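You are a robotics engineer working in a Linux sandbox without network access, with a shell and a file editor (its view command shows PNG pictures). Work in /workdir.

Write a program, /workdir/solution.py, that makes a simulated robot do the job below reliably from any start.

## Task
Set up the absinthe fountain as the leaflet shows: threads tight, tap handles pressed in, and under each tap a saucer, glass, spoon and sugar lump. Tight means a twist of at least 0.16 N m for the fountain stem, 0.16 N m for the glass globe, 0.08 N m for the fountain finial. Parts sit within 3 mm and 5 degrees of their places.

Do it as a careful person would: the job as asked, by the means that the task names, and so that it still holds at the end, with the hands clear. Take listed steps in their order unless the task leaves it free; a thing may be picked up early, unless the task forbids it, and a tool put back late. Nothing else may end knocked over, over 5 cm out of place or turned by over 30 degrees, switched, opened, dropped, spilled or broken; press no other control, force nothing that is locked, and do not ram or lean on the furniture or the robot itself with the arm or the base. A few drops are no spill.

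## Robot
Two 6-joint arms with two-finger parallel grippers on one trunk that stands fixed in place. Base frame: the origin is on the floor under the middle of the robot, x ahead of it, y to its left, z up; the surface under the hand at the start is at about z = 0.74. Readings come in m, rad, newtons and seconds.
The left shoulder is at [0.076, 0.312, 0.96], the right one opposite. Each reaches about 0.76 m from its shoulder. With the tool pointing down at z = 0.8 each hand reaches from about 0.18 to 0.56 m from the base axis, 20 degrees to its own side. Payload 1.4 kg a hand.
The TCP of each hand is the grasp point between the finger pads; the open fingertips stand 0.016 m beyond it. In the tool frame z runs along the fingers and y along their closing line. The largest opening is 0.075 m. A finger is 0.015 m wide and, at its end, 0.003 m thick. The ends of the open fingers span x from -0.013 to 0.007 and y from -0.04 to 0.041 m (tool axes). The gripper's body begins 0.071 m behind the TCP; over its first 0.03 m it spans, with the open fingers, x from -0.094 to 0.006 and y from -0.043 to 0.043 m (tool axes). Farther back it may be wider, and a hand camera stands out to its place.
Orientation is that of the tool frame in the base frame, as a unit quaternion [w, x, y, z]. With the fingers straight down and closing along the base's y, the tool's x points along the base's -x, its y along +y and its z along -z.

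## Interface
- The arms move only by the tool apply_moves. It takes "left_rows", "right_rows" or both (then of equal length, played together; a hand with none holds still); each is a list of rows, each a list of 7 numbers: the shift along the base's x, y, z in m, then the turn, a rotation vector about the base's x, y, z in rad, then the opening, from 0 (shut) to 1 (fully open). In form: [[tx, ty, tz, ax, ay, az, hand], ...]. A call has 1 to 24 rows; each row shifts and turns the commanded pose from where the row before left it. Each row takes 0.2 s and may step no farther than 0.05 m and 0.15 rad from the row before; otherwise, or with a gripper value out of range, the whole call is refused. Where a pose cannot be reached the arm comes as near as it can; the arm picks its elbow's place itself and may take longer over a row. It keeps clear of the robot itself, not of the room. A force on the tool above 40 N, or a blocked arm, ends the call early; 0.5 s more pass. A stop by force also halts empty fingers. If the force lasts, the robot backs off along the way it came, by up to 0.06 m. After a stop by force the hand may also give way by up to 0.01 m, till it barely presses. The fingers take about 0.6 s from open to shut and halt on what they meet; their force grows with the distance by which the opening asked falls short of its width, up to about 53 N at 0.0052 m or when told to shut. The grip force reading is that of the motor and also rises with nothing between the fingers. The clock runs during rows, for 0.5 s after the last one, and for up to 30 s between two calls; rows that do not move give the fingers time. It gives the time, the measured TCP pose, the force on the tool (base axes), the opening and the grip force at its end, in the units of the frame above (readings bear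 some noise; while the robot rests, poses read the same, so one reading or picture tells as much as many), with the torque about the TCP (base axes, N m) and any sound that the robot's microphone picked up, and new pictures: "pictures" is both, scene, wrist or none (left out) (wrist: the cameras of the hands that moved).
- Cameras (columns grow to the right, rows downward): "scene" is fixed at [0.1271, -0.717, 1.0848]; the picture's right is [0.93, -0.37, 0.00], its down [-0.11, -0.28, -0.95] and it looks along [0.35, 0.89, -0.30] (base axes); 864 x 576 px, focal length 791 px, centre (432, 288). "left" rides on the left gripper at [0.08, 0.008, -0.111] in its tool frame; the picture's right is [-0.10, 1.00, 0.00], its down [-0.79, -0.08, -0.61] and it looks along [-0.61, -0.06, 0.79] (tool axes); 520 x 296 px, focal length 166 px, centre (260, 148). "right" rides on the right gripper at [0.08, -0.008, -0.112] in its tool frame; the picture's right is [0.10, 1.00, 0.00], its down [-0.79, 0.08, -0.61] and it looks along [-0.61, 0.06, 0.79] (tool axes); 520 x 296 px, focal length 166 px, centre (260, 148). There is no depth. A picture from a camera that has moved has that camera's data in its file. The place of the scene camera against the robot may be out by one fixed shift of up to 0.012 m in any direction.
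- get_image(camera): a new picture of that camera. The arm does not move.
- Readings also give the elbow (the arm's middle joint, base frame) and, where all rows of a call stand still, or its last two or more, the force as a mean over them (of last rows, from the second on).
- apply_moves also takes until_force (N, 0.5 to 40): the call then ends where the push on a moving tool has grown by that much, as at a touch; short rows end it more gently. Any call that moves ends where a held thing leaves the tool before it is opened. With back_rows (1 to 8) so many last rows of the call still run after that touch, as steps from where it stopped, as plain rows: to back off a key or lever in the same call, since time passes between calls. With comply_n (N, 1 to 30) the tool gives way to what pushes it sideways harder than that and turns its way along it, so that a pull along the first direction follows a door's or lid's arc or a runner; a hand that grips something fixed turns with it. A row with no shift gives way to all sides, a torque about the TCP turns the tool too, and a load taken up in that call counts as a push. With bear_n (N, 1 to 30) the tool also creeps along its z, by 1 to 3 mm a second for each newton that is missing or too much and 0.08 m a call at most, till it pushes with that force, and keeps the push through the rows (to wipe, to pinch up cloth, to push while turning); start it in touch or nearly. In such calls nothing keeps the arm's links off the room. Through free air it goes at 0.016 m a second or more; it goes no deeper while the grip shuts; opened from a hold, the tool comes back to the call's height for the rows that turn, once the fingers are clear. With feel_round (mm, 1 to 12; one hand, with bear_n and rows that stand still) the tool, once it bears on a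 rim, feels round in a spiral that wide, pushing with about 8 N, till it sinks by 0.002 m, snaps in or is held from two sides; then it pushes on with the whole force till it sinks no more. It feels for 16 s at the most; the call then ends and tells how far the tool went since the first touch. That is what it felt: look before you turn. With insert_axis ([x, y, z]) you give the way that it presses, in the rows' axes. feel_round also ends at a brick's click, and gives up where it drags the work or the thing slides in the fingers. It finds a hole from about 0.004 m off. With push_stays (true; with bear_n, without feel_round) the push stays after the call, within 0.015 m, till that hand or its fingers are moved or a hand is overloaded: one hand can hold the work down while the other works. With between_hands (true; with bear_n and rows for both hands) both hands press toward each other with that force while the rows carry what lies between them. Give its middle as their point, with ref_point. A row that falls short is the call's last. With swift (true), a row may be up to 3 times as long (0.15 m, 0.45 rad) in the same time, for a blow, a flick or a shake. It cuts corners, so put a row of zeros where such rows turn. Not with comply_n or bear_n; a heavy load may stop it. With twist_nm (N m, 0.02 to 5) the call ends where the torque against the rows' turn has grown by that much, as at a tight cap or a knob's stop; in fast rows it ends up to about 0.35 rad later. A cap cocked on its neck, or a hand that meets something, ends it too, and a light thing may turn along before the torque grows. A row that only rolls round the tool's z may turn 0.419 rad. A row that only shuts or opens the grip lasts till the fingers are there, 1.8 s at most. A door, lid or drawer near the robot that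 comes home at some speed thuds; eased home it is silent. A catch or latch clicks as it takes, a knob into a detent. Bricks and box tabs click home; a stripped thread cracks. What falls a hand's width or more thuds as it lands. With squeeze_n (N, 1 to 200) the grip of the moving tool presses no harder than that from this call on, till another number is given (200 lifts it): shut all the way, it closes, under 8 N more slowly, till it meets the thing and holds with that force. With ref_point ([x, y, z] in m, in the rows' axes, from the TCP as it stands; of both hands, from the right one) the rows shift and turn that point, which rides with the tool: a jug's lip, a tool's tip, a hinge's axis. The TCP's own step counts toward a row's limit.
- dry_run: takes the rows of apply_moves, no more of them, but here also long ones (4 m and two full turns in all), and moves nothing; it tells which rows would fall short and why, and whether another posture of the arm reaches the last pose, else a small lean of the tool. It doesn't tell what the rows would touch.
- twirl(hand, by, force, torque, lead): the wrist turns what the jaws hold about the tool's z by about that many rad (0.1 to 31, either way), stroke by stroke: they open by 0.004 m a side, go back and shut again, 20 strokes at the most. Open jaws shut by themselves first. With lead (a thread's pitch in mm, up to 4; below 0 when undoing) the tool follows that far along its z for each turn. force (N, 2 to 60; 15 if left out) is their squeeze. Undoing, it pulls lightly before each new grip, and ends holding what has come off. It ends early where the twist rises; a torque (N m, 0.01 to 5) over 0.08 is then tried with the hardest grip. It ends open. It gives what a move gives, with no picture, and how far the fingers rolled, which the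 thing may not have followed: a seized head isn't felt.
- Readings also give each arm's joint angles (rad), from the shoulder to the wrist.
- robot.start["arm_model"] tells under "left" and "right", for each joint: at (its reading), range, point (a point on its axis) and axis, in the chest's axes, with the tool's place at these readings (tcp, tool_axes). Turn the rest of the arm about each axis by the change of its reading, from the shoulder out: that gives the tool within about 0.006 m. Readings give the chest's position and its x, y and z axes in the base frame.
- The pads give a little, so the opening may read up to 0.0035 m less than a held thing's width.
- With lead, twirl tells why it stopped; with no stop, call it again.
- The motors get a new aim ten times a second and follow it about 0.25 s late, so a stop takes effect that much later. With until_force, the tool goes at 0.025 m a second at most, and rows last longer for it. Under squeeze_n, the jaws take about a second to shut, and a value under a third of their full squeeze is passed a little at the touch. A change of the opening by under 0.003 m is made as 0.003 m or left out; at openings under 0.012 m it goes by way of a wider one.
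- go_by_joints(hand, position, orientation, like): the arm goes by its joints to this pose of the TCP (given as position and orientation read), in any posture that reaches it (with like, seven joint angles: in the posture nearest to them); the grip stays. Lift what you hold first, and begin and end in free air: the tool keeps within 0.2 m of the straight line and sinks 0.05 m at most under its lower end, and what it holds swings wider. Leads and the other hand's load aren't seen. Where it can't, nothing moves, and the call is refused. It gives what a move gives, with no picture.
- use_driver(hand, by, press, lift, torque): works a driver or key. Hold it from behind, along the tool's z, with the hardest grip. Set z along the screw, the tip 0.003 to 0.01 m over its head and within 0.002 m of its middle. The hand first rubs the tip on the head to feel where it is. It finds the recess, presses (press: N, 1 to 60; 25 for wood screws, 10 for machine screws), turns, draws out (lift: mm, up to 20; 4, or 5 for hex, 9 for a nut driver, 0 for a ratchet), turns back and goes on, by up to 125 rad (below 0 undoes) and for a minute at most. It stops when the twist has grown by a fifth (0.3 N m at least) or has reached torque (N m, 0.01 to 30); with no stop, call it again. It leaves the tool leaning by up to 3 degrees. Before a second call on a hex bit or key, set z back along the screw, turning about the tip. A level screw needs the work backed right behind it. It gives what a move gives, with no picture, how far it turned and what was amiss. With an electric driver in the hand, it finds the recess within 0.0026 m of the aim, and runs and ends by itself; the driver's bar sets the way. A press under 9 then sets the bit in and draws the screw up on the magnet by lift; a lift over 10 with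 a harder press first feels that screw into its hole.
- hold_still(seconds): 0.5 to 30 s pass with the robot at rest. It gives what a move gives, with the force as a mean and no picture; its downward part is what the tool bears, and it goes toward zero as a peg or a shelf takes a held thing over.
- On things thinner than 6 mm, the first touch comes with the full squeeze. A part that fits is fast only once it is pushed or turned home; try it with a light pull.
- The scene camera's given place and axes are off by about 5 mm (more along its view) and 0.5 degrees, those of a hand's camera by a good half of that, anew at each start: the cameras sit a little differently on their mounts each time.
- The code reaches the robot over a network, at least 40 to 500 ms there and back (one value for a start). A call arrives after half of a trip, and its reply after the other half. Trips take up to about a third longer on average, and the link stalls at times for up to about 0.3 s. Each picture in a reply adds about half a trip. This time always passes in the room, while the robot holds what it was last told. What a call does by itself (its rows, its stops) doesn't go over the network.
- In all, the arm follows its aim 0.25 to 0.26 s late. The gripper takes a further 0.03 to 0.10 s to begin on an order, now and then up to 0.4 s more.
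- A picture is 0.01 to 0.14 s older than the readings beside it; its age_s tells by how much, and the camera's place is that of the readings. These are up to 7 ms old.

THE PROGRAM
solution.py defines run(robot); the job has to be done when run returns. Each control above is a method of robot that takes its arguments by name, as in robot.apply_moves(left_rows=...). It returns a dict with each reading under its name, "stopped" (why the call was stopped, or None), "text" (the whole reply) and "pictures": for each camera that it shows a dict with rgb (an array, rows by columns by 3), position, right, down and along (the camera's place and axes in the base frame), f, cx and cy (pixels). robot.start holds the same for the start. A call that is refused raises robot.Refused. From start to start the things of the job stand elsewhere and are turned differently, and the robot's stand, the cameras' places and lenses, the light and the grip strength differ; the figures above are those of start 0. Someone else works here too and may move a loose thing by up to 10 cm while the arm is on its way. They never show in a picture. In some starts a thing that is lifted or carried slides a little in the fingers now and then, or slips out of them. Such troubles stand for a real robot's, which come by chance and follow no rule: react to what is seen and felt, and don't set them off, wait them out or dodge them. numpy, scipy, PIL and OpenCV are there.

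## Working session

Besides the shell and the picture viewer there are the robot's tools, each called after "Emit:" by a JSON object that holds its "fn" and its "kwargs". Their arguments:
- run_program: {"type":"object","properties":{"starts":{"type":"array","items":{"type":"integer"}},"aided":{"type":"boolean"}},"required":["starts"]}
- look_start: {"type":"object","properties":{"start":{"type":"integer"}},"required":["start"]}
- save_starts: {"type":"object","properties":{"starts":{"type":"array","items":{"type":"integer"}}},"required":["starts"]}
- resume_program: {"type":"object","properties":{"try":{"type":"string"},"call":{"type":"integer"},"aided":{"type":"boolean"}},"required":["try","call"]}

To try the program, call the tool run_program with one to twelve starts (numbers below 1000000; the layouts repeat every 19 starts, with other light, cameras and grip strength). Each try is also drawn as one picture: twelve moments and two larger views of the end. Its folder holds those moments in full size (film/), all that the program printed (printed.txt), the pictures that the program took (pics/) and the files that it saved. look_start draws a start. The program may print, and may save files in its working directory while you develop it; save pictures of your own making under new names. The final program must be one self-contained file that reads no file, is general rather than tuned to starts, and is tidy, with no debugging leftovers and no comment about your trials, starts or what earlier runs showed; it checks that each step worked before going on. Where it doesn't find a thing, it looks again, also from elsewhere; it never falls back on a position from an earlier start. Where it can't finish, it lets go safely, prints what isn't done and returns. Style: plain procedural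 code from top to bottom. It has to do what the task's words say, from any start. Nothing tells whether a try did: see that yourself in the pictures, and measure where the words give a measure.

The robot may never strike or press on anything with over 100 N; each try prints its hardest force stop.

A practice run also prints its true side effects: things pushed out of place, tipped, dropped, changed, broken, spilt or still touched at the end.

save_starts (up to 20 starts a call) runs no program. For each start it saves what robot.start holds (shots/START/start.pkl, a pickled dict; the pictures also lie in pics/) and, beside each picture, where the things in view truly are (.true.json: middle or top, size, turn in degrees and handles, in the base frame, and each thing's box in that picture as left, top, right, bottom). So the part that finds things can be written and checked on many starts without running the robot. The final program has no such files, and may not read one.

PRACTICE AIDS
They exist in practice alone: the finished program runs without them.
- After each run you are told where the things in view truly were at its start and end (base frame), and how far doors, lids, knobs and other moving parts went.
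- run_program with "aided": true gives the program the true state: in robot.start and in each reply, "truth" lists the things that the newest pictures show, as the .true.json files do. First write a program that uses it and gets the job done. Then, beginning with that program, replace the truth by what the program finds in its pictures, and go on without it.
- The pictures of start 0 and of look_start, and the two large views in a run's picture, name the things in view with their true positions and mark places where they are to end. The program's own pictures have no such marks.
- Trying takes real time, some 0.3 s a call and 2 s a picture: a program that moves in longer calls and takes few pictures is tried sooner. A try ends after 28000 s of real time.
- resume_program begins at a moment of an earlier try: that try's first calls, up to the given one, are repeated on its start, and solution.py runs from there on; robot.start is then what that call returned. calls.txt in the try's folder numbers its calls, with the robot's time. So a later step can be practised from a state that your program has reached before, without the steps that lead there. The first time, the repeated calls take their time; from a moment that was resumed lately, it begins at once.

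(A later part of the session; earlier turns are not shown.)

```bash
cd /workdir; cat src/calib.py src/sight.py src/survey.py src/seats.py
```

```text
CAMERA_AXES = [[-0.0976, 0.9952, 0.0], [-0.7868, -0.0772, -0.6123], [-0.6094, -0.0598, 0.7906]]
CAMERA_PLACE = (0.080, 0.0079, -0.1115)
USUAL_FLEX = rad([0.0, 0.042, 0.025, 0.32, 0.62, 0.35])


def nominal_mount(hand):
    s = SIDE[hand]
    u, _, vt = np.linalg.svd(np.array(CAMERA_AXES).T * [[s, 1, 1], [1, s, s], [s, 1, 1]])
    return pose(u @ vt, np.multiply(CAMERA_PLACE, (1, s, 1)))


def snap(hand):
    """A new picture of a hand's camera, with all that is needed to place it."""
    picture = S.robot.get_image(camera=hand)["pictures"][hand]
    view = Bag(hand=hand, rgb=np.asarray(picture["rgb"], np.uint8), f=picture["f"], read=read_joints(hand), gap=gap(hand),
               centre=np.array([picture["cx"], picture["cy"]]) - 0.5, torque=borne_torque(hand),
               time=S.now["clock"], gaps={h: gap(h) for h in HANDS}, facing=read_joints(other(hand)),
               facing_torque=borne_torque(other(hand)))
    place_view(view)
    prepare(view)
    return view


def place_view(view, play=0.0):
    view.q = view.read + S.offset[view.hand] + S.flex[view.hand] * view.torque + play
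    view.tool = fk(view.hand, view.q)
    view.pose = view.tool @ S.mount[view.hand]
    partner = other(view.hand)
    q = view.facing + S.offset[partner] + S.flex[partner] * view.facing_torque
    view.tools = {view.hand: view.tool, partner: fk(partner, q)}
    view.arm = np.c_[arm_balls(partner, q, 0), RADII][np.r_[:ARM_COUNT, -7:0]]


def project(view, points):
    """Pixels and depths of points in the base frame."""
    local = (points - view.pose[:3, 3]) @ view.pose[:3, :3]
    return local[..., :2] / np.maximum(local[..., 2:], 1e-3) * view.f + view.centre, local[..., 2]


def camera_rays(view, pixels):
    return unit(np.concatenate([(pixels - view.centre) / view.f, np.ones(np.shape(pixels)[:-1] + (1,))], -1))


def describe(view):
    grey = (255 * (cv2.cvtColor(view.rgb, cv2.COLOR_RGB2GRAY) / 255) ** 0.7).astype(np.uint8)
    sift = cv2.SIFT_create(900, contrastThreshold=0.015, enable_precise_upscale=True)
    spots, looks = sift.detectAndCompute(grey, cv2.erode(1 - view.mask, np.ones((9, 9))))
    view.spots = camera_rays(view, np.array([k.pt for k in spots]))
    view.sizes = np.array([k.size for k in spots])
    view.looks = np.sqrt(looks / looks.sum(1, keepdims=True))


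def match_views(views):
    """Pairs of like spots, as rows of view, spot, view, spot."""
    pairs = []
    for i, a in enumerate(views):
        for j, b in enumerate(views[:i]):
            likeness = a.looks @ b.looks.T
            best = likeness.argmax(1)
            top = np.partition(likeness, -2, 1)[:, -2:]
            ia = np.nonzero((1 - top[:, 1] < 0.62 * (1 - top[:, 0])) & (likeness.argmax(0)[best] == np.arange(len(best))))[0]
            pairs.append(np.c_[np.full(len(ia), i), ia, np.full(len(ia), j), best[ia]])
    return np.concatenate(pairs)


def ray_miss(a, b, base):
    return (np.cross(a, b) * base).sum(1) / np.sqrt((np.cross(base, a) ** 2 + np.cross(base, b) ** 2).sum(1) + 1e-7)


def calibrate(views, pairs, mount_terms=None):
    """Finds joint offsets, joint flex and camera mounts that make the rays of matched spots meet."""
    count = len(views)
    first = np.cumsum([0] + [len(v.spots) for v in views])
    spots, sizes = np.concatenate([v.spots for v in views]), np.concatenate([v.sizes for v in views])
    ia, ib = first[pairs[:, 0]] + pairs[:, 1], first[pairs[:, 2]] + pairs[:, 3]
    uses = np.bincount(np.r_[ia, ib])
    noise = (0.25 + 0.035 * (sizes[ia] + sizes[ib])) / views[0].f * np.sqrt(spots[ia, 2] * spots[ib, 2])
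    spread = np.r_[np.tile(np.r_[rad([2.0, 0.3, 0.3, 3, 3, 3]), 0.2 * USUAL_FLEX + 1e-6, [rad(0.3)] * 3, 0.003, 0.003, 0.005], 2),
                   np.tile(rad([0.04, 0.04, 0.05, 0.08, 0.08, 0.08]), count)]
    x = np.zeros(len(spread))
    for k, hand in enumerate(HANDS):
        change = inv(nominal_mount(hand)) @ S.mount[hand]
        x[18 * k:18 * k + 18] = np.r_[S.offset[hand], S.flex[hand] - USUAL_FLEX, rotvec(change[:3, :3]), change[:3, 3]]
    for tolerance in [40, 30, 20, 15, 10, 7, 5, 4, 3, 2, 2, 2, 2, 2, 0]:
        for k, hand in enumerate(HANDS):
            own = x[18 * k:18 * k + 18]
            S.offset[hand], S.flex[hand] = own[:6].copy(), USUAL_FLEX + own[6:12]
            S.mount[hand] = nominal_mount(hand) @ pose(rot(own[12:15]), own[15:])
        chain = np.zeros((count, 6, len(x)))
        for i, v in enumerate(views):
            place_view(v, x[36 + 6 * i:42 + 6 * i])
            J, k = jacobian(v.hand, v.q, v.pose[:3, 3]), 18 * HANDS.index(v.hand)
            chain[i, :, k:k + 18] = np.c_[J, J * v.torque, np.kron(np.eye(2), v.pose[:3, :3])]
            chain[i, :, 36 + 6 * i:42 + 6 * i] = J
        poses = np.array([v.pose for v in views])
        a = np.einsum("nij,nj->ni", poses[pairs[:, 0], :3, :3], spots[ia])
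        b = np.einsum("nij,nj->ni", poses[pairs[:, 2], :3, :3], spots[ib])
        base = poses[pairs[:, 0], :3, 3] - poses[pairs[:, 2], :3, 3]
        miss = ray_miss(a, b, base)
        if tolerance == 0:
            break
        shifts = np.stack([ray_miss(a, b, base + 1e-6 * e) - miss for e in np.eye(3)], 1) * 1e6
        turns_a = np.stack([ray_miss(a + 1e-6 * np.cross(e, a), b, base) - miss for e in np.eye(3)], 1) * 1e6
        turns_b = -turns_a - np.cross(base, shifts)
        weight = 1 / (1 + (miss / noise / tolerance) ** 2) / noise / np.sqrt((uses[ia] + uses[ib]) / 2) / max(1, tolerance / 6)
        columns = np.c_[6 * pairs[:, :1] + np.arange(6), 6 * pairs[:, 2:3] + np.arange(6)]
        J = sparse.csr_matrix(((np.c_[turns_a, shifts, turns_b, -shifts] * weight[:, None]).ravel(), columns.ravel(),
                               12 * np.arange(len(miss) + 1)), shape=(len(miss), 6 * count))
        chain = chain.reshape(6 * count, -1)
        H = chain.T @ (J.T @ J).toarray() @ chain + np.diag(spread ** -2.0)
        g = chain.T @ (J.T @ (miss * weight)) + x / spread ** 2
        for k, hand in enumerate(HANDS):
            if mount_terms:
                span = slice(18 * k + 12, 18 * k + 18)
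                information, measured = mount_terms[hand]
                H[span, span] += information
                g[span] += information @ (x[span] - measured)
        x -= np.linalg.solve(H, g)
    S.calibration = Bag(x=x, doubt=np.linalg.inv(H)[:36, :36])
    return np.abs(miss) < 2.5 * noise
THIRDS = np.full(3, 1 / 3, np.float32)


def ramp(x, low, high):
    return np.clip((x - low) / (high - low), 0, 1)


def lookup(image, pixels):
    pixels = np.float32(pixels)
    return cv2.remap(image, pixels[..., 0], pixels[..., 1], cv2.INTER_LINEAR, borderMode=cv2.BORDER_REPLICATE)


def tints(view, rgb):
    """Warmth and yellow-green of colours, whatever their brightness and the camera's cast."""
    red, green, blue = (rgb[..., k] * view.balance[k] for k in range(3))
    total = red + green + blue + 30
    return (red - blue) / total, (green - (red + blue) / 2) / total, total / 3 - 10


def likeness(view, rgb, material):
    """How well colours suit a material, from 0 to 1."""
    warm, green, light = tints(view, rgb)
    if material == GOLD:
        return np.maximum(ramp(warm, 0.08, 0.2) * ramp(green, -0.002, 0.025), ramp(light, 190, 220) * ramp(green, 0.008, 0.025))
    if material == WOOD:
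        return ramp(warm, 0.07, 0.14) * ramp(green, 0.025, 0.005) * ramp(green, -0.1, -0.06)
    if material == RED:
        return ramp(green, -0.06, -0.12) * ramp(warm, 0.08, 0.18)
    if material == BLUE:
        return ramp(warm, -0.08, -0.18)
    if material == BLACK:
        return ramp(light, 0.8 * view.level, 0.5 * view.level)
    return ramp(light, 1.2 * view.level, 1.8 * view.level) * ramp(np.abs(warm), 0.14, 0.08)


def prepare(view):
    """Measures a picture's colour cast, the brightness of its greys and its grain."""
    rgb = np.float32(view.rgb[::3, ::3]).reshape(-1, 3)
    light = rgb.mean(1)
    grey = rgb[(np.ptp(rgb, axis=1) < 0.35 * light) & (light > 25) & (light < 235)]
    ratio = np.median(grey / grey.mean(1, keepdims=True), 0) if len(grey) > 100 else np.ones(3)
    view.mask, view.balance = hand_mask(view), np.float32(1 / ratio)
    view.level = float(np.clip(np.percentile(light, 45), 45, 110))
    view.grain = float(np.median(np.abs(np.diff(np.float32(view.rgb[::4, :, 1]), 2, axis=1)))) / 1.65 + 0.5


def place_in(view, thing):
    return thing.pose if thing.hand is None else view.tools[thing.hand] @ thing.in_hand


def behind_hand(view, points):
    return lookup(view.mask, project(view, np.atleast_2d(points))[0][None])[0] > 0


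def screens_before(view, centre, size, skip=()):
    """The pieces of the hands and the known things that may hide something round a point."""
    way = view.pose[:3, 3] - centre
    items = [(t.shape, place_in(view, t), 0.0006) for t in S.things.values() if t.name not in skip and t.since <= view.time and not t.absent]
    items += [(form, view.tools[hand] @ place, -0.0008) for hand in HANDS for form, place in hand_parts(view.gaps[hand])]
    screens = [screen for item in items for screen in opaque(*item)]
    frames, boxes = np.array([frame for _, frame, _ in screens]), np.array([piece.box for piece, _, _ in screens])
    share = np.linspace(0, 0.95, 20)[:, None]
    line = carry(inv(frames), centre + share * way)
    away = norm(np.maximum(np.maximum(boxes[:, :1] - line, line - boxes[:, 1:]), 0), axis=-1)
    return [screen for screen, near in zip(screens, (away < (1 - share.T) * size + norm(way) / 40).any(1)) if near]


def behind_arm(view, points):
    balls, rays = view.arm[:, :3] - view.pose[:3, 3], points - view.pose[:3, 3]
    along, length = balls @ rays.T, rays ** 2 @ np.ones(3)
    nearest = np.clip(along / length, 0, 1)
    return (nearest * (nearest * length - 2 * along) < (view.arm[:, 3] ** 2 - balls ** 2 @ np.ones(3))[:, None]).any(0)


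def in_picture(view, pixels, depth, border=3):
    return (depth > 0.02) & (np.abs(pixels[..., 0] - view.centre[0]) < view.centre[0] - border) & (
        np.abs(pixels[..., 1] - view.centre[1]) < view.centre[1] - border)


def edges_in(view, form, place, screens=(), most=200):
    """The edges of a shape that a picture should show."""
    points, normals, materials, outline = contour(form, place, view.pose[:3, 3])
    pixels, depth = project(view, points)
    kept = np.nonzero(in_picture(view, pixels, depth))[0]
    spacing = 1.6
    kept = kept[thinned(pixels[kept], spacing)]
    if len(kept) > 1.5 * most:
        kept = kept[thinned(pixels[kept], spacing * len(kept) / most / 1.2)]
    u, v = np.int32(pixels[kept] + 0.5).T
    kept = kept[(materials[kept] != GLASS) | (view.rgb[v, u].min(1) < 230)]
    kept = kept[~blocked(opaque(form, place) + list(screens), points[kept], view.pose[:3, 3]) & ~behind_arm(view, points[kept])]
    across = unit((normals[kept] @ view.pose[:3, :3])[:, :2])
    return Bag(points=points[kept], normals=normals[kept], pixels=pixels[kept], depth=depth[kept], across=across,
               materials=materials[kept], outline=outline[kept])


def edge_profiles(view, edges, reach):
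    """How strongly the picture shows each edge at offsets across it, in half pixels from -reach to reach."""
    offsets = np.arange(-2 * reach - 3, 2 * reach + 4) / 2
    line = edges.pixels[:, None] + offsets[:, None] * edges.across[:, None]
    along = edges.across[:, None, ::-1] * (0.9, -0.9)
    image = view.rgb
    left, middle, right = (np.float32(lookup(image, line + k * along)) for k in (-1, 0, 1))
    colours = (left + middle + right) / 3
    step = colours[:, 4:-2] - colours[:, 2:-4]
    change = np.sqrt(np.maximum(3 * step ** 2 @ THIRDS - 2 * (step @ THIRDS) ** 2, 0))
    sideways = np.sqrt((right - left)[:, 3:-3] ** 2 @ THIRDS) / 1.8
    floor = view.grain + 0.045 * (colours[:, 3:-3] @ THIRDS + 20)
    strength = change ** 2 / (change ** 2 + floor ** 2 + 2 * sideways ** 2)
    cue = np.full(strength.shape, 0.3)
    for material in (GOLD, WOOD, RED, BLUE, WHITE):
        rows = (edges.materials == material) & edges.outline
        if rows.any():
            like = likeness(view, colours[rows], material)
            cue[rows] = np.clip(like[:, :-6] - like[:, 6:], -0.4, 1)
    return strength * (0.45 + 0.55 * cue), change


def peaks_of(strength, change):
    """Keeps the strengths only where the change is at its steepest, and tells the offsets of those places."""
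    before, here, after = change[:, :-2], change[:, 1:-1], change[:, 2:]
    shift = np.clip((after - before) / np.maximum(2 * (2 * here - before - after), 1e-6), -0.5, 0.5)
    offsets = (np.arange(here.shape[1]) - (here.shape[1] - 1) / 2 + shift) / 2
    return strength[:, 1:-1] * ((here >= before) & (here > after)) * np.sqrt(np.sqrt(here / (here.max(1, keepdims=True) + 1e-6))), offsets


def edge_slopes(view, edges, place):
    """Pixels that each edge moves across itself for a turn about, and a shift along, the shape's own axes."""
    R = view.pose[:3, :3]
    pull = np.c_[edges.across, -((edges.pixels - view.centre) / view.f * edges.across).sum(1)] @ R.T * (view.f / edges.depth)[:, None]
    return np.c_[np.cross(edges.points - place[:3, 3], pull) @ place[:3, :3], pull @ place[:3, :3]]


def guess(form, place, spread, skip=(), hand=None):
    """A shape's supposed place, in the base frame or a hand's tool frame; spread is its covariance in the shape's own axes."""
    return Bag(form=form, start=place, place=place, prior=np.linalg.inv(spread), skip=skip, hand=hand)


def edge_misses(view, form, place, screens, width):
    """How far each edge lies from the likeliest edge of the picture near it, with its weight, and how well the picture bears it out."""
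    edges = edges_in(view, form, place, screens)
    if len(edges.points) < 8:
        return None
    scale = view.f / np.median(edges.depth)
    sigma = np.hypot(width * scale, 0.7)
    strength, offsets = peaks_of(*edge_profiles(view, edges, int(min(2.2 * sigma + 2, 24))))
    weights = strength * np.exp(-0.5 * (offsets / sigma) ** 2)
    best = np.arange(len(weights)), weights.argmax(1)
    glassy = edges.materials == GLASS
    trust = np.where(glassy, 0.1 / max(3, glassy.sum() / 25), 1 / max(3, (~glassy).sum() / 25))
    weight = trust * weights[best] ** 2 / (weights.sum(1) + 0.05) / (0.3 + 0.15 * sigma + 0.0002 * scale) ** 2
    support = np.average((strength * np.exp(-0.5 * (offsets / np.hypot(0.8, 0.0005 * scale)) ** 2)).max(1), weights=1 - 0.7 * glassy)
    return Bag(slopes=np.c_[edge_slopes(view, edges, place), edges.across], miss=offsets[best], weight=weight, support=support, scale=scale)


def fit(guesses, views, ranges=(0.004, 0.002, 0.001, 0.0005, 0.0003)):
    """Fits the places of shapes to the edges in pictures, allowing each picture a small shift of its own."""
    size, holders = 6 * len(guesses), [item.hand for item in guesses]
    for item in guesses:
        item.frames = [np.eye(4) if item.hand is None else view.tools[item.hand] for view in views]
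        item.screens = [screens_before(view, carry(frame @ item.start, item.form.centre), item.form.size + 0.01, item.skip)
                        for view, frame in zip(views, item.frames)]
    for width in ranges:
        H, g = linalg.block_diag(*[item.prior for item in guesses]), []
        for item in guesses:
            moved = inv(item.start) @ item.place
            g = np.r_[g, -item.prior @ np.r_[rotvec(moved[:3, :3]), moved[:3, 3]]]
            item.each, item.counts = np.zeros((2, len(views)))
        for v, view in enumerate(views):
            A, b, shaky = np.zeros((size + 2, size + 2)), np.zeros(size + 2), 0.15
            for k, item in enumerate(guesses):
                seen = edge_misses(view, item.form, item.frames[v] @ item.place, item.screens[v], width)
                if seen:
                    own = np.r_[6 * k:6 * k + 6, size, size + 1]
                    A[np.ix_(own, own)] += seen.slopes.T @ (seen.slopes * seen.weight[:, None])
                    b[own] += seen.slopes.T @ (seen.weight * seen.miss)
                    item.each[v], item.counts[v] = seen.support, len(seen.miss)
                    shaky = shaky if view.hand in holders else np.hypot(0.3, 0.0005 * len(guesses) * seen.scale)
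            share = A[:size, size:] @ np.linalg.inv(A[size:, size:] + np.eye(2) / shaky ** 2)
            H, g = H + A[:size, :size] - share @ A[size:, :size], g + b[:size] - share @ b[size:]
        for item, step in zip(guesses, np.linalg.solve(H, g).reshape(-1, 6)):
            item.place = item.place @ pose(rot(step[:3]), step[3:])
    for k, item in enumerate(guesses):
        weights = np.sqrt(np.minimum(item.counts, 100))
        item.spread, item.support = np.linalg.inv(H)[6 * k:6 * k + 6, 6 * k:6 * k + 6], float(item.each @ weights / (weights.sum() + 1e-9))
        item.times = np.array([view.time for view in views])
    return guesses[0]


def doubt(place, shift, lift, tilt, turn, up=EZ):
    """A covariance in a shape's own axes, from spreads (m, rad) across and about the upright."""
    axis = place[:3, :3].T @ up
    along = np.outer(axis, axis)
    result = np.zeros((6, 6))
    result[:3, :3] = turn ** 2 * along + tilt ** 2 * (np.eye(3) - along)
    result[3:, 3:] = lift ** 2 * along + shift ** 2 * (np.eye(3) - along)
    return result
TABLE_Z = 0.74
SURVEY = {
    "left": [(0.32, 0.40, 0.93, 10, 100, 10), (0.34, 0.50, 0.95, -50, 90, -40), (0.42, 0.61, 0.95, -30, 50, -30),
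             (0.40, 0.68, 0.94, 30, 70, 20), (0.45, 0.58, 0.94, 40, 60, -20), (0.32, 0.58, 1.15, 10, 50, 60),
             (0.38, 0.56, 0.93, -10, 40, -10), (0.30, 0.49, 0.93, -10, 55, -70), (0.45, 0.30, 0.93, 30, 45, -40),
             (0.45, 0.33, 0.93, -60, 90, 50), (0.45, 0.11, 0.93, -60, 45, 20), (0.35, 0.11, 0.93, 0, 65, -10),
             (0.35, 0.19, 1.15, 0, 50, 50), (0.36, 0.15, 0.93, 40, 35, 70), (0.42, 0.10, 0.93, -60, 90, -50)],
    "right": [(0.34, -0.35, 0.95, 90, 85, 60), (0.40, -0.38, 0.93, 60, 40, 20), (0.45, -0.28, 0.93, 70, 95, -50),
              (0.41, -0.01, 1.15, 50, 55, -100), (0.39, 0.11, 0.93, 60, 75, -70), (0.43, 0.15, 1.05, 20, 35, -50),
              (0.38, 0.10, 0.93, 60, 40, -100), (0.40, -0.02, 0.93, 40, 70, 20), (0.29, 0.01, 0.95, -40, 90, -30),
              (0.37, 0.11, 0.93, 50, 75, 50), (0.36, -0.03, 0.95, 10, 45, 70), (0.40, -0.20, 0.93, 50, 40, 60),
              (0.46, -0.10, 0.93, 0, 62, 0), (0.46, -0.26, 0.93, 0, 62, 0), (0.33, -0.22, 0.93, 0, 85, 0)]}


def rest_joints(hand):
    return solve(hand, pose(aim(rad(35) * SIDE[hand], rad(75)), (0.27, 0.47 * SIDE[hand], 1.03)))[0]


def park(hand):
    if np.abs(joints(hand) - rest_joints(hand)).max() > 0.1:
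        travel(hand, rest_joints(hand))


def begin(robot):
    S.robot, S.now, S.things, S.fields, S.adrift = robot, robot.start, {}, {}, set()
    for hand in HANDS:
        S.offset[hand], S.flex[hand], S.mount[hand] = np.zeros(6), USUAL_FLEX.copy(), nominal_mount(hand)
        S.held[hand], S.sag[hand], S.gap[hand], S.aim[hand] = None, np.zeros(6), gap(hand), fk(hand, read_joints(hand))
    add_thing("table", shape(block((150, -1500, 0), (1500, 1500, 1000 * TABLE_Z), GREY)), np.eye(4))
    add_thing("unknown", shape(block((200, -1500, 700), (1500, 1500, 885), GREY), block((560, -1500, 700), (1500, 1500, 1020), GREY)), np.eye(4))


def survey():
    """Looks over the table from many sides and calibrates both arms from those pictures."""
    views = []
    park("right")
    for hand in HANDS:
        for k, (x, y, z, *angles) in enumerate(SURVEY[hand]):
            S.gap[hand] = MAX_GAP * (k % 2)
            travel(hand, solve(hand, pose(aim(*rad(angles)), (x, y, z)))[0], 1.05, 0.012)
            send(hand, [aimed(hand)] * 2)
            views.append(snap(hand))
            describe(views[-1])
        park(hand)
    calibrate(views, match_views(views))
    return views
def fitting(mouth, stop=0, slack=((0, 0),), thread=0.0, start=0.0, bear=1.0, push=0.0, feels=True):
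    """How a part meets its seat, in mm over it: where it first engages and how far it goes down freely.

    Slack lists tilts (rad) and further heights at which it may be let go. Thread is the twist (N m) that it needs, start the turn (rad)
    after which it stands by itself, and bear the push (N) that keeps the work still while it is turned. Push is the force (N) that presses
    it home, and a part that feels has to find a hole or a pin.
    """
    return Bag(mouth=mouth / 1000, stop=stop / 1000, slack=[(tilt, lift / 1000) for tilt, lift in slack], thread=thread, start=start,
               bear=bear, push=push, feels=feels)


FITTINGS = {
    "stem": fitting(13, 5, thread=0.16, start=1.0),
    "bar": fitting(30),
    "washer": fitting(11.6, slack=((0, 1), (0, 3), (0, 5))),
    "globe": fitting(8.6, 4, thread=0.16, start=1.0),
    "handle": fitting(13.7, 4, push=26),
    "guard": fitting(119.5, slack=((0, 5), (0, 8), (0, 11))),
    "finial": fitting(8.6, 4.5, thread=0.08, bear=19),
    "crowned lid": fitting(7.6),
    "saucer": fitting(5, slack=((0, 0), (0, 2)), feels=False),
    "glass": fitting(14, feels=False),
    "spoon": fitting(0, feels=False),
    "sugar": fitting(0, slack=((0, 0), (0.2, 1), (-0.2, 1)), feels=False),
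}


def family(thing):
    """A thing and all that it is mounted on."""
    return [thing] + family(thing.parent) if thing else []


def seat_site(thing, parent, seat):
    how = FITTINGS[thing.kind]
    skip = tuple(t.name for t in family(parent) + [t for t in S.things.values() if t.parent is parent and t.kind in ("washer", "guard")])
    return site(thing.shape, shifted(parent.pose @ seat, how.stop * up()), how.mouth - how.stop + 0.012, skip, how.start, how.slack, how.push)
```

```bash
cd /workdir; cat src/grip.py src/look.py
```

```text
def across(low, high, width, cost=0.0):
    """A hold across a round part's axis, between two heights."""
    return (0, 0, low), (0, 0, high), EY, width, cost


HOLDS = {
    "stem": [across(34, 46, 18.2, 0.3), across(80, 100, 30.4), across(105, 150, 22, 0.5), across(155, 183, 17), across(204, 206, 28.8)],
    "bar": [((0, 0, 10), (0, 0, 12), (np.sin(a), np.cos(a), 0), 35.6, 0.0) for a in rad([-35, -20, 0, 20, 35])]
           + [((28, 0, 9.2), (45, 0, 9.2), (0, np.cos(a), np.sin(a)), 9.8, 1.5) for a in rad([-30, 0, 30])],
    "washer": [across(1.5, 1.5, 31.8)],
    "globe": [across(1, 4, 50), across(133, 138, 65.6)],
    "handle": [((0, y, 20), (0, y, 28), EX, 21.6, 0.0) for y in (-2, 2)] + [((0, 0, 26), (0, 0, 29), EY, 5.4, 0.0), across(3, 7, 9, 2.0)],
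    "guard": [across(106, 110, 13.4), across(106, 110, 13.4), across(60, 90, 5.8, 0.3)],
    "lid": [across(33, 34, 4.4)],
    "crowned lid": [across(44, 47, 21.6)],
    "finial": [across(16, 19, 21.6)],
    "saucer": [((0, 46, 14.5), (0, 48, 15.9), (0, -0.575, 0.818), 3.0, 0.0)],
    "glass": [across(44, 56, 45), across(17, 21, 16, 0.8), across(78, 105, 61, 1.0), across(116, 121, 67, 3.0)],
    "spoon": [((-62, 0, 1), (-50, 0, 1), EY, 10.2, 0.0), ((-22, 0, 1), (-14, 0, 1), EY, 42, 0.5)],
    "sugar": [((0, 0, 9), (0, 0, 12), EY, 15.6, 0.0)],
}
SPARES = {"saucer": (3.3, 4), "guard": (4, 6), "lid": (4, 6), "sugar": (4, 6)}
PAD = np.array([(x, 0, z) for z in (16, 13, 10, 7, 4, 0, -4, -9, -15, -22, -29) for x in np.linspace(6, -9 - 0.7 * (16 - z), 7)]) / 1000
CORNER_BALLS = [0, 4, 47, 53, 54, 58, 101, 107, -1]


def grips_of(thing, count=3600):
    """Many ways to hold a kind of thing: tool poses in its frame, with widths, openings and costs."""
    kind = thing.kind
    if kind not in S.grips:
        choice = rng.integers(len(HOLDS[kind]), size=count)
        low, high, closing, width, cost = (np.array(column, float)[choice] for column in zip(*HOLDS[kind]))
        contact, closing = (low + rng.uniform(size=(count, 1)) * (high - low)) / 1000, unit(closing) * rng.choice([-1, 1], (count, 1))
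        R = tool_frame(np.cross(closing, rng.normal(size=(count, 3))), closing)
        depth = rng.choice([0.0145, 0.013, 0.012, 0.01, 0.008, 0.005, 0.001, -0.003], count)
        aside = np.where(rng.uniform(size=count) < 0.35, rng.uniform(0.0, 0.003, count), 0.25 * depth - 0.005)
        frames = pose(R, contact - R[..., 0] * aside[:, None] - R[..., 2] * depth[:, None])
        width, spare = width / 1000, rng.choice(SPARES.get(kind, (3.5, 5, 7, 7, 11)), count) / 1000

        def room(points):
            return pieces_distance(thing.shape.pieces, carry(frames, points).reshape(-1, 3)).reshape(count, -1)

        bite = room(np.concatenate([PAD + np.outer(side * width / 2, EY)[:, None] for side in (-1, 1)], 1)).min(1)
        width, opening = width - 2 * bite, np.minimum(width - 2 * bite + 2 * spare, MAX_GAP)
        free = (room(hand_balls("left", opening)) - HAND_RADII).min(1)
        kept = (np.abs(bite) < (0.003 if kind in ("stem", "glass") else 0.0012)) & (free > (0.001 if kind in SPARES else 0.003))
        cost = cost + 4 * ramp(depth, 0.007, 0.016) ** 3 + 0.3 * ramp(depth, 0.002, -0.004) + 0.8 * ramp(free, 0.009, 0.003) + (0.5 + 300 * aside) * (aside > 0)
        S.grips[kind] = Bag(frames=frames[kept], contact=contact[kept], width=width[kept], opening=opening[kept], cost=cost[kept])
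    return S.grips[kind]


def grip_number(grips, k):
    return Bag(frame=grips.frames[k], contact=grips.contact[k], width=grips.width[k], opening=grips.opening[k])


def like_places(form, place, count=24):
    """The places at which a thing looks the same as at this one."""
    count = form.folds or count
    return place @ pose(axis_turn(2, np.arange(count) * 2 * np.pi / count))


def site(form, place, entry=None, skip=(), turn=0.0, slack=((0, 0),), push=0.0, count=24):
    """Where a thing is or is to go.

    It comes straight down from the height of the entry, may touch the things in skip and has then to be turned clockwise or pushed.
    Slack lists the tilts and heights at which it may be let go.
    """
    choices = [(shifted(like, lift * up()) @ turn_about(form.centre, tilt * EX), lift, 6 * abs(tilt) + 100 * lift)
               for (tilt, lift), like in product(slack, like_places(form, place, count))]
    places, lifts, costs = map(np.array, zip(*choices))
    checks = [pose(p=np.outer((entry or 0.02) - lifts, up()))]
    checks += [np.broadcast_to(turn_about(place[:3, 3], -turn * up()), places.shape)] * (turn > 0)
    return Bag(origin=place[:3, 3], places=places, costs=costs, checks=checks, entry=entry, skip=skip, turn=turn, push=push)


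def strain(form, places, contact, closing):
    """The cost of the turning load that a thing's weight puts on a grip."""
    moment = 9.81 * form.mass * np.cross(form.weight_at - contact, places[..., 2, :3])
    return 5 * np.abs((moment * closing).sum(-1)) + 2 * norm(moment, axis=-1)


def posture_cost(q, reach):
    return 1.5 * ramp(reach, 0.25, 0) ** 2 + 0.15 * (q[..., 4] - np.pi / 2) ** 2 + 0.08 * q[..., 5] ** 2


def over_table(hand, T, openings):
    return (carry(inv(S.table) @ T, hand_balls(hand, openings)[:, CORNER_BALLS])[..., 2] - HAND_RADII[CORNER_BALLS]).min(1)


def hold_table(hand, thing, where, grips, allowed=None, most=1200):
    """The cost of holding a thing at each of a site's places with each of the grips."""
    allowed = np.arange(len(grips.cost)) if allowed is None else allowed
    costs = np.full((len(where.places), len(grips.cost)), np.inf)
    T = where.places[:, None] @ grips.frames[allowed]
    q, reach = solve(hand, T)
    p, g = np.nonzero(reach > 0)
    T, q, reach, g = T[p, g], q[p, g], reach[p, g], allowed[g]
    for check in where.checks:
        reach = np.minimum(reach, solve(hand, check[p] @ T)[1])
    cost = where.costs[p] + grips.cost[g] / 2 + strain(thing.shape, where.places[p], grips.contact[g], grips.frames[g, :3, 1])
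    if where.push:
        torque = where.push * jacobian(hand, q, where.origin)[:, 5]
        reach, cost = np.minimum(reach, within_limits(told_joints(hand, q, torque))), cost + 0.6 * norm(torque[:, 3:], axis=1)
    kept = np.nonzero((over_table(hand, T, grips.opening[g]) > 0) & (reach > 0))[0]
    kept = kept[np.argsort((cost + posture_cost(q, reach))[kept] + rng.exponential(1.0, len(kept)))[:3 * most]]
    for some in np.split(kept, range(most // 2, len(kept), most // 2)):
        if len(some) and np.isfinite(costs).sum() < most / 4:
            spare = np.minimum(reach[some], laden_room(hand, q[some], thing.shape, where.places[p[some]]))
            room = clearance(hand, q[some], grips.opening[g[some]], (thing.name,), load=False, partner=False)
            if thing.shape.size < 0.06:
                room = np.minimum(room, clearance(hand, q[some], grips.width[g[some]], (thing.name,), load=False, partner=False))
            total = cost[some] + posture_cost(q[some], spare) + 2 * ramp(room, 0.008, 0) ** 3
            costs[p[some], g[some]] = np.where((room > 0) & (spare > 0), total, np.inf)
    return costs


def hold_costs(hand, thing, where, allowed=None, most=1200):
    """For each grip of a thing, the least cost of holding it so at a site, and at which of the site's places."""
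    costs = hold_table(hand, thing, where, grips_of(thing), allowed, most)
    return costs.min(0), where.places[costs.argmin(0)]


def passage(hand, thing, place, grip, where):
    """How the empty hand gets to a thing at a place, and how the thing gets away from there; or None."""
    T, kept = place @ grip.frame, (thing.pose, thing.in_hand, S.held[hand])
    thing.pose, S.held[hand] = place, None
    empty = way_out(hand, T, grip.opening)
    thing.in_hand, S.held[hand] = inv(grip.frame), thing
    loaded = None
    if empty and where.entry is None:
        loaded = way_out(hand, T, grip.width, True, where.skip)
    elif empty:
        rise = where.entry - (place[:3, 3] - where.origin) @ up()
        shifts = np.outer(np.linspace(0, rise, int(rise / 0.008) + 2)[1:], up())
        turned = [turn_about(place[:3, 3], -share * where.turn * up()) @ shifted(T, shifts[0]) for share in (0.3, 0.6, 1)]
        q, reach = solve(hand, np.concatenate([shifted(T, shifts), turned]))
        room = min(clearance(hand, q, grip.width, load=False, partner=False).min(),
                   clearance(hand, q, grip.width, where.skip, partner=False).min())
        loaded = Bag(shifts=shifts, cost=posture_cost(q, reach).max() / 2 + 2 * ramp(room, 0.005, 0) ** 2) if reach.min() > 0 and room > 0.0005 else None
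    thing.pose, thing.in_hand, S.held[hand] = kept
    return Bag(place=place, in_hand=inv(grip.frame), empty=empty.shifts, loaded=loaded.shifts, cost=empty.cost + loaded.cost) if loaded else None


def best_move(hand, thing, here, source, there, target, tries=14):
    """The best grip that works at two sites, given the hold costs of both."""
    grips, total, best = grips_of(thing), source[0] + target[0], None
    for _ in range(tries):
        k = total.argmin()
        if total[k] >= (best.cost - 1.2 if best else np.inf):
            break
        grip = grip_number(grips, k)
        start = passage(hand, thing, source[1][k], grip, here)
        end = start and passage(hand, thing, target[1][k], grip, there)
        if end and (not best or total[k] + start.cost + end.cost < best.cost):
            best = Bag(hand=hand, grip=grip, start=start, end=end, site=there, cost=total[k] + start.cost + end.cost)
        total = total + 0.5 * (norm(source[1][:, :3] @ grips.frames - source[1][k, :3] @ grip.frame, axis=(1, 2)) < 0.25)
        total[k] = np.inf
    return best


def free_spots(thing, count=5000):
    """Places on the table, or in a recess of the plinth, where a thing could be put down."""
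    form, plinth = thing.shape, S.things["plinth"]
    rests = np.array([pose(p=-carry(rest, form.links[:, 0])[:, 2].min() * EZ) @ rest for rest in form.rests[:2]])
    x, y = (rng.uniform(-1, 1, (count, 2)) * TABLE_HALF).T
    places = on_table(x, y, rng.uniform(-np.pi, np.pi, count), rests[rng.integers(len(rests), size=count)])
    points = carry(places, form.skin[::len(form.skin) // 50 + 1])
    local = carry(inv(S.table), points)
    inside = ((np.abs(local[..., :2]) < TABLE_HALF - 0.025).all(-1) | (local[..., 2] > 0.012)).all(1) & (local[..., 0].max(1) < TABLE_HALF[0] - 0.04)
    places = places[inside][room_for(points[inside], 0.0, (thing.name, "room")) > 0.015]
    recesses = [plinth.pose @ at(x, 0, 15) for x in (-117.5, 117.5) if thing.kind in ("globe", "stem", "glass", "guard", "crowned lid")]
    return np.array([r for r in recesses if room_for(carry(r, form.skin), 0.0, (thing.name, "room", "plinth")) > 0.015] + list(places[:1000]))


def spot_site(thing, spot):
    return site(thing.shape, spot, 0.03, ("room", "plinth"), count=24)


def likely_grips(costs, count=60):
    return np.argsort(costs + rng.exponential(0.5, len(costs)))[:min(count, np.isfinite(costs).sum())]


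def promise(thing, spots, holds, draws=50):
    """A quick guess at the cost of holding a thing at each of many spots with a grip that also works at another site."""
    grips, result = grips_of(thing), np.full(len(spots), np.inf)
    spins = like_places(thing.shape, np.eye(4))
    for hand, (costs, _) in holds.items():
        if np.isfinite(costs).any():
            g = rng.choice(likely_grips(costs), (len(spots), draws))
            T = spots[:, None] @ spins[rng.integers(len(spins), size=g.shape)] @ grips.frames[g]
            q, reach = solve(hand, T)
            s, d = np.nonzero(reach > 0.05)
            cost = costs[g[s, d]] + posture_cost(q[s, d], reach[s, d]) + grips.cost[g[s, d]] / 2
            np.minimum.at(result, s, np.where(over_table(hand, T[s, d], grips.opening[g[s, d]]) > 0, cost, np.inf))
    return result


def link(thing, there, holds):
    """The hand that holds a thing best both at a site and at the one of the hold costs, with that cost and its hold costs there."""
    held = {hand: hold_costs(hand, thing, there, likely_grips(costs), 40) for hand, (costs, _) in holds.items()}
    hand = min(held, key=lambda hand: (held[hand][0] + holds[hand][0]).min())
    return Bag(hand=hand, held=held[hand], cost=(held[hand][0] + holds[hand][0]).min())


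def plan_move(thing, goal, depth=1):
    """The next move that brings a thing to its goal: straight there, or to a free spot from which it gets on better."""
    engaged = norm(thing.pose[:3, 3] - goal.origin) < 0.015
    here = site(thing.shape, thing.pose, goal.entry if engaged else None, goal.skip if engaged else (), count=36)
    targets = {hand: hold_costs(hand, thing, goal) for hand in HANDS}
    moves = [best_move(hand, thing, here, hold_costs(hand, thing, here, np.nonzero(np.isfinite(target[0]))[0]), goal, target)
             for hand, target in targets.items()]
    best = min(filter(None, moves), key=lambda move: move.cost, default=None)
    limit = best.cost if best else np.inf
    if limit < 7:
        return best
    sources, spots = {hand: hold_costs(hand, thing, here) for hand in HANDS}, free_spots(thing)
    ahead, stops = promise(thing, spots, targets), []
    guesses = promise(thing, spots, sources) + ahead
    for k in np.argsort(guesses + rng.exponential(0.7, len(spots)))[:min(np.isfinite(guesses).sum(), 60)]:
        there = spot_site(thing, spots[k])
        first = link(thing, there, sources)
        last = link(thing, there, targets) if first.cost < np.inf else first
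        stops += [(first.cost + last.cost, there, first, last)] * bool(last.cost < np.inf)
        if len(stops) == 16:
            break
    for cost, there, first, last in sorted(stops, key=lambda stop: stop[0]):
        move = 0.6 * cost + 3 < limit and best_move(first.hand, thing, here, sources[first.hand], there, first.held, 6)
        onward = move and best_move(last.hand, thing, there, last.held, goal, targets[last.hand], 6)
        if onward and 0.6 * (move.cost + onward.cost) + 1.5 < limit:
            best, limit = move, 0.6 * (move.cost + onward.cost) + 1.5
    if best is None and depth and any(np.isfinite(costs).any() for costs, _ in sources.values()):
        for k in np.argsort(ahead + 2 * (spots[:, 2, 2] < 0.9) + 4 * norm(spots[:, :3, 3] - thing.pose[:3, 3], axis=1) + rng.exponential(0.5, len(spots)))[:4]:
            best = best or plan_move(thing, spot_site(thing, spots[k]), 0)
    return best


def landing(thing, where):
    """How a held thing gets to a site with the grip as it is, or None."""
    grip = thing.grip
    grip.frame = inv(thing.in_hand)
    single = Bag(frames=grip.frame[None], contact=grip.contact[None], width=np.array([grip.width]), opening=np.array([grip.opening]), cost=np.zeros(1))
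    costs, best = hold_table(thing.hand, thing, where, single)[:, 0], None
    for k in np.argsort(costs)[:8]:
        way = costs[k] < (best.cost - 0.3 if best else np.inf) and passage(thing.hand, thing, where.places[k], grip, where)
        if way and (not best or way.cost + costs[k] < best.cost):
            best, way.cost = way, way.cost + costs[k]
    return best


def turning_grip(thing, push):
    """The hand, the grip and the start of the best long clockwise stroke round a standing thing."""
    grips, step, best = grips_of(thing), rad(10), None
    some = np.nonzero((grips.width > 0.02) & (grips.opening > grips.width + 0.007))[0]
    some = some[np.argsort(grips.cost[some] + rng.exponential(0.5, len(some)))[:90]]
    places = thing.pose @ pose(axis_turn(2, -step * np.arange(36)))
    for hand in HANDS:
        q, reach = solve(hand, places[:, None] @ grips.frames[some])
        torque = push * jacobian(hand, q, thing.pose[:3, 3])[..., 5, :]
        good = (np.minimum(reach, 0.05 + within_limits(told_joints(hand, q, torque))) > 0.08) & (np.abs(q - np.roll(q, 1, 0)).max(-1) < 0.45)
        if good.any():
            openings = np.broadcast_to(grips.opening[some], good.shape)[good]
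            good[good] = clearance(hand, q[good], openings, (thing.name,), partner=False) > 0.003
        runs = np.cumprod([np.roll(good, -k, 0) for k in range(18)], 0)
        effort = (runs * [np.roll(posture_cost(q, reach) + 0.6 * norm(torque[..., 3:], axis=-1), -k, 0) for k in range(18)]).max(0)
        costs = 60 / (runs.sum(0) + 0.1) + grips.cost[some] + effort
        for start, k in zip(*np.unravel_index(np.argsort(costs, None)[:12], costs.shape)):
            grip, count = grip_number(grips, some[k]), runs[:, start, k].sum()
            way = count > 3 and costs[start, k] < (best.cost if best else np.inf) and way_out(hand, places[start] @ grip.frame, grip.opening)
            if way and (not best or costs[start, k] + way.cost < best.cost):
                best = Bag(hand=hand, grip=grip, place=places[start], empty=way.shifts, angles=step * np.arange(count), cost=costs[start, k] + way.cost)
    if best is None:
        raise Trouble(f"no hand can turn the {thing.name}")
    return best
LEAST_SUPPORT = {"glass": 0.11, "globe": 0.1, "sugar": 0.18, "saucer": 0.18, "spoon": 0.18}


def look(hand):
    send(hand, [aimed(hand)])
    return snap(hand)


def viewpoint(hand, point, rise, shun=(), skip=(), near=0.12, facing=(), count=6000):
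    """Joint angles at which a hand's camera has a clear, near view of a point, or None.

    It looks down by about the angle of rise and across the shunned directions, and keeps off the other arm at the joint angles it faces.
    """
    bearing = np.arctan2(point[1] - 0.3 * SIDE[hand], point[0] - 0.06)
    R = aim(bearing + rng.uniform(-1.5, 1.5, count), rng.uniform(-0.4, 1.9, count), rng.normal(size=count) * 0.6)
    ray = unit(np.c_[rng.uniform(-0.9, 0.9, count), rng.uniform(-0.55, 0, count), np.ones(count)]) * near * 4 ** rng.uniform(size=(count, 1))
    T = pose(R, point - (R @ carry(S.mount[hand], ray)[..., None])[..., 0])
    q, reach = solve(hand, T)
    eyes = carry(T, S.mount[hand][:3, 3])
    ways = unit(eyes - point)
    cost = np.log(norm(ray, axis=1)) + np.abs(np.arcsin(ways[:, 2]) - rise) + 0.6 * norm(ray[:, :2] / ray[:, 2:] + (0, 0.25), axis=1) + 0.3 * posture_cost(q, reach)
    cost += sum(1.2 * np.maximum(ways @ unit(way), 0) ** 2 for way in shun)
    others = [arm_balls(other(hand), angles, gap(other(hand))) for angles in [joints(other(hand)), *facing]]
    skip = (*skip, *[thing.name for thing in S.held.values() if thing])
    order = np.nonzero(reach > 0.02)[0]
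    for some in np.array_split(order[np.argsort(cost[order])], len(order) // 80 + 1):
        line = point + (eyes[some, None] - point) * np.linspace(0.12, 0.9, 16)[:, None]
        some = some[np.minimum(room_for(line, 0.0, skip), room_between(line, 0.0, others[0])) > 0.004] if len(some) else some
        if len(some):
            balls = arm_balls(hand, q[some], gap(hand))
            clear = (clearance(hand, q[some]) > 0.025) & (np.min([room_between(balls, RADII, arm) for arm in others], 0) > 0.04)
            if clear.any():
                return q[some[clear][0]]
    return None


def resting(thing, shift=0.003):
    """The guess that a thing rests where it was last seen."""
    tilt, turn = (0.004, 0.03) if thing.parent or thing.kind == "plinth" else (0.01 if thing.pose[:3, 2] @ up() > 0.99 else 0.03, 0.1)
    return guess(thing.shape, thing.pose, doubt(thing.pose, shift, 0.0012, tilt, turn, up()), [thing.name])


def holding(thing, start=None):
    """The guess that a thing is still in the hand, though it may have turned about the closing line and slid between the pads."""
    start = thing.in_hand if start is None else start
    A = np.kron(np.eye(2), start[:3, :3].T)
    A[3:, :3] = np.cross(thing.grip.contact, start[:3, :3]).T
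    return guess(thing.shape, start, A @ np.diag(np.square([0.015, 0.03, 0.015, 0.002, 0.001, 0.002])) @ A.T, [thing.name], thing.hand)


def borne_out(thing, result):
    """Whether the newest pictures that show enough of a fitted thing agree with it."""
    shown = result.counts >= 15
    newest = shown & (result.times > result.times[shown].max(initial=0) - 2)
    return not shown.any() or min(result.support, 1.4 * result.each[newest].max()) > LEAST_SUPPORT.get(thing.kind, 0.22)


def difference(form, a, b):
    """How far apart (m) and how turned (rad) two places of a shape are, leaving out what its symmetry hides."""
    off = inv(a) @ b
    spin, span = np.arctan2(off[1, 0] - off[0, 1], off[0, 0] + off[1, 1]), 2 * np.pi / max(form.folds, 1)
    tilt = np.arccos(np.clip(off[2, 2], -1, 1))
    return norm(carry(off, form.centre) - form.centre), np.hypot(tilt, ((spin + span / 2) % span - span / 2) * (form.folds > 0))


def shift_thing(thing, place):
    """Sets a thing's place, and takes along what is mounted on it."""
    for child in [t for t in S.things.values() if t.parent is thing]:
        shift_thing(child, place @ inv(thing.pose) @ child.pose)
    thing.pose = place


def check_place(thing, views, shift=0.003):
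    """Fits a resting thing anew; a finial on its lid is found by the lid."""
    thing = thing.parent if thing.kind == "finial" and thing.parent else thing
    result = fit([resting(thing, shift)], views, (shift + 0.001, shift, 0.002, 0.001, 0.0005, 0.0003))
    note("place", thing, result, views)  # dev
    if borne_out(thing, result):
        shift_thing(thing, result.place)
    elif not (thing.parent and GLASS in thing.shape.paints):
        lose(family(thing)[-1], "is not where it was")


def hold_scan(thing, views):
    """Likely ways for a thing to sit in the fingers after it has turned and slid, each with how far-fetched it is."""
    contact, down = carry(thing.in_hand, thing.grip.contact), -unit(up() @ tool(thing.hand)[:3, :3] * (1, 0, 1))
    turns = np.linspace(-1.3, 1.3, 2 * int(np.clip(thing.shape.size / 0.0025, 12, 24)) + 1)
    side = np.linspace(-1, 1, 41) * min(0.04, thing.shape.size)
    slides = np.stack(np.meshgrid(side, 0, side, indexing="ij"), -1)[:, 0]
    starts = [turn_about(contact, turn * EY) @ thing.in_hand for turn in turns]
    sums = np.array([sum(edge_scores(view, thing.shape, view.tools[thing.hand] @ start, slides @ view.tools[thing.hand][:3, :3].T, 70)
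                         for view in views) for start in starts])
    odd = 0.03 * np.abs(turns)[:, None, None] + 0.3 * norm(slides, axis=-1) + 1.5 * norm(slides - np.maximum(slides @ down, 0)[..., None] * down, axis=-1)
    scores = sums[:, 0] / (sums[:, 1] + 3000) - 0.6 * odd
    peaks = np.argwhere(scores == ndimage.maximum_filter(scores, 5))
    return [(shifted(starts[k], slides[i, j]), odd[k, i, j]) for k, i, j in peaks[np.argsort(-scores[tuple(peaks.T)])[:6]]]


def check_hold(thing, views):
    """Finds how a thing sits in the hand."""
    grip, contact = thing.grip, carry(thing.in_hand, thing.grip.contact)
    result = fit([holding(thing)], views, (0.005, 0.003, 0.002, 0.001, 0.0005, 0.0003))
    note("hold", thing, result, views)  # dev
    loosened = abs(gap(thing.hand) - grip.width) > 0.0006
    if loosened or result.support < 0.33:
        tries = [(fit([holding(thing, start)], views, (0.003, 0.002, 0.001, 0.0005, 0.0003)), odd) for start, odd in hold_scan(thing, views)]
        merit, best = max(((t.support * min(1, t.counts.sum() / 40) - odd, t) for t, odd in tries), key=lambda pair: pair[0])
        if merit > (1.05 if loosened else 1.25) * result.support + 0.01:
            note("hold again", thing, best, views)  # dev
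            result = best
    thing.in_hand, grip.contact, grip.width = result.place, carry(inv(result.place), contact), gap(thing.hand)
    grip.opening = min(max(grip.opening, grip.width + 0.007), MAX_GAP)


def glance(point, count, height=None, skip=()):
    """New pictures of a point from several sides; the hands keep clear of whatever may stand round it up to a height."""
    views, ways = [], []
    hands = sorted(HANDS, key=lambda hand: (bool(S.held[hand]), abs(point[1] - 0.3 * SIDE[hand])))
    for rise in np.resize([0.8, 1.2, 0.6] if height else [0.4, 0.8], count):
        add_thing("unknown", KEEP_OFF, pose(S.table[:3, :3], point + (height or 0) * up())).absent = not height
        goals = ((hand, viewpoint(hand, point, rise, ways, ["unknown", *skip], 0.18 if height else 0.14)) for hand in hands)
        hand, goal = next(((hand, goal) for hand, goal in goals if goal is not None), (None, None))
        del S.things["unknown"]
        path = hand and plan_route(hand, goal, 0.04)
        if path is not None:
            go(hand, path)
            views.append(look(hand))
            ways.append(views[-1].pose[:3, 3] - point)
    return views


def find_bar(bar):
    """Finds how the tap bar is turned on the stem."""
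    views = glance(middle(bar), 3, skip=[t.name for t in S.things.values() if family(t)[-1] is family(bar)[-1]])
    places = bar.pose @ pose(axis_turn(2, rad(np.arange(-90, 90, 2))))
    sums = np.array([sum(edge_scores(view, bar.shape, place, np.zeros((1, 3)), 100)[:, 0] for view in views) + np.zeros(2) for place in places])
    S.fields.clear()
    shift_thing(bar, places[(sums[:, 0] / (sums[:, 1] + 3000)).argmax()])
    check_place(bar, views, 0.002)


def relocate(thing):
    """Looks for a lost thing round its last place, and then farther and farther off."""
    spot, views = carry(inv(S.table), middle(thing))[:2], []
    members = [t.name for t in S.things.values() if family(t)[-1] is thing]
    for hand in HANDS:
        if not S.held[hand]:
            park(hand)
    for reach in (0.12, 0.25, 1.3)[min(thing.misses // 2, 2):]:
        low, high = np.clip([spot - reach, spot + reach], -TABLE_HALF - 0.02, TABLE_HALF + 0.02)
        xs, ys = (np.linspace(a, b, 2 * int(np.ceil((b - a) / 0.26)) + 1)[1::2] for a, b in zip(low, high))
        for y, x in product(ys, xs):
            views += glance(carry(S.table, np.array([x, y, 0.02])), 4 if reach < 0.2 else 2, min(2 * thing.shape.size, 0.15) - 0.02, members)
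        for thorough in (False, True)[:1 + (reach < 0.2)]:
            result = search(thing.kind, views, low, high, members, thorough)
            S.fields.clear()
            if result:  # dev
                note("found %.2f" % result.score, thing, result, best_views(views, carry(result.start, thing.shape.centre), 8))  # dev
            if result and result.score > 1.3 * LEAST_SUPPORT.get(thing.kind, 0.22):
                shift_thing(thing, min(like_places(thing.shape, result.place), key=lambda place: norm(place - thing.pose)))
                thing.lost, thing.absent, thing.misses = False, False, thing.misses + 1
                if "bar" in members[1:]:
                    find_bar(S.things["bar"])
                return
    raise Impasse(f"the {thing.name} cannot be found")
```

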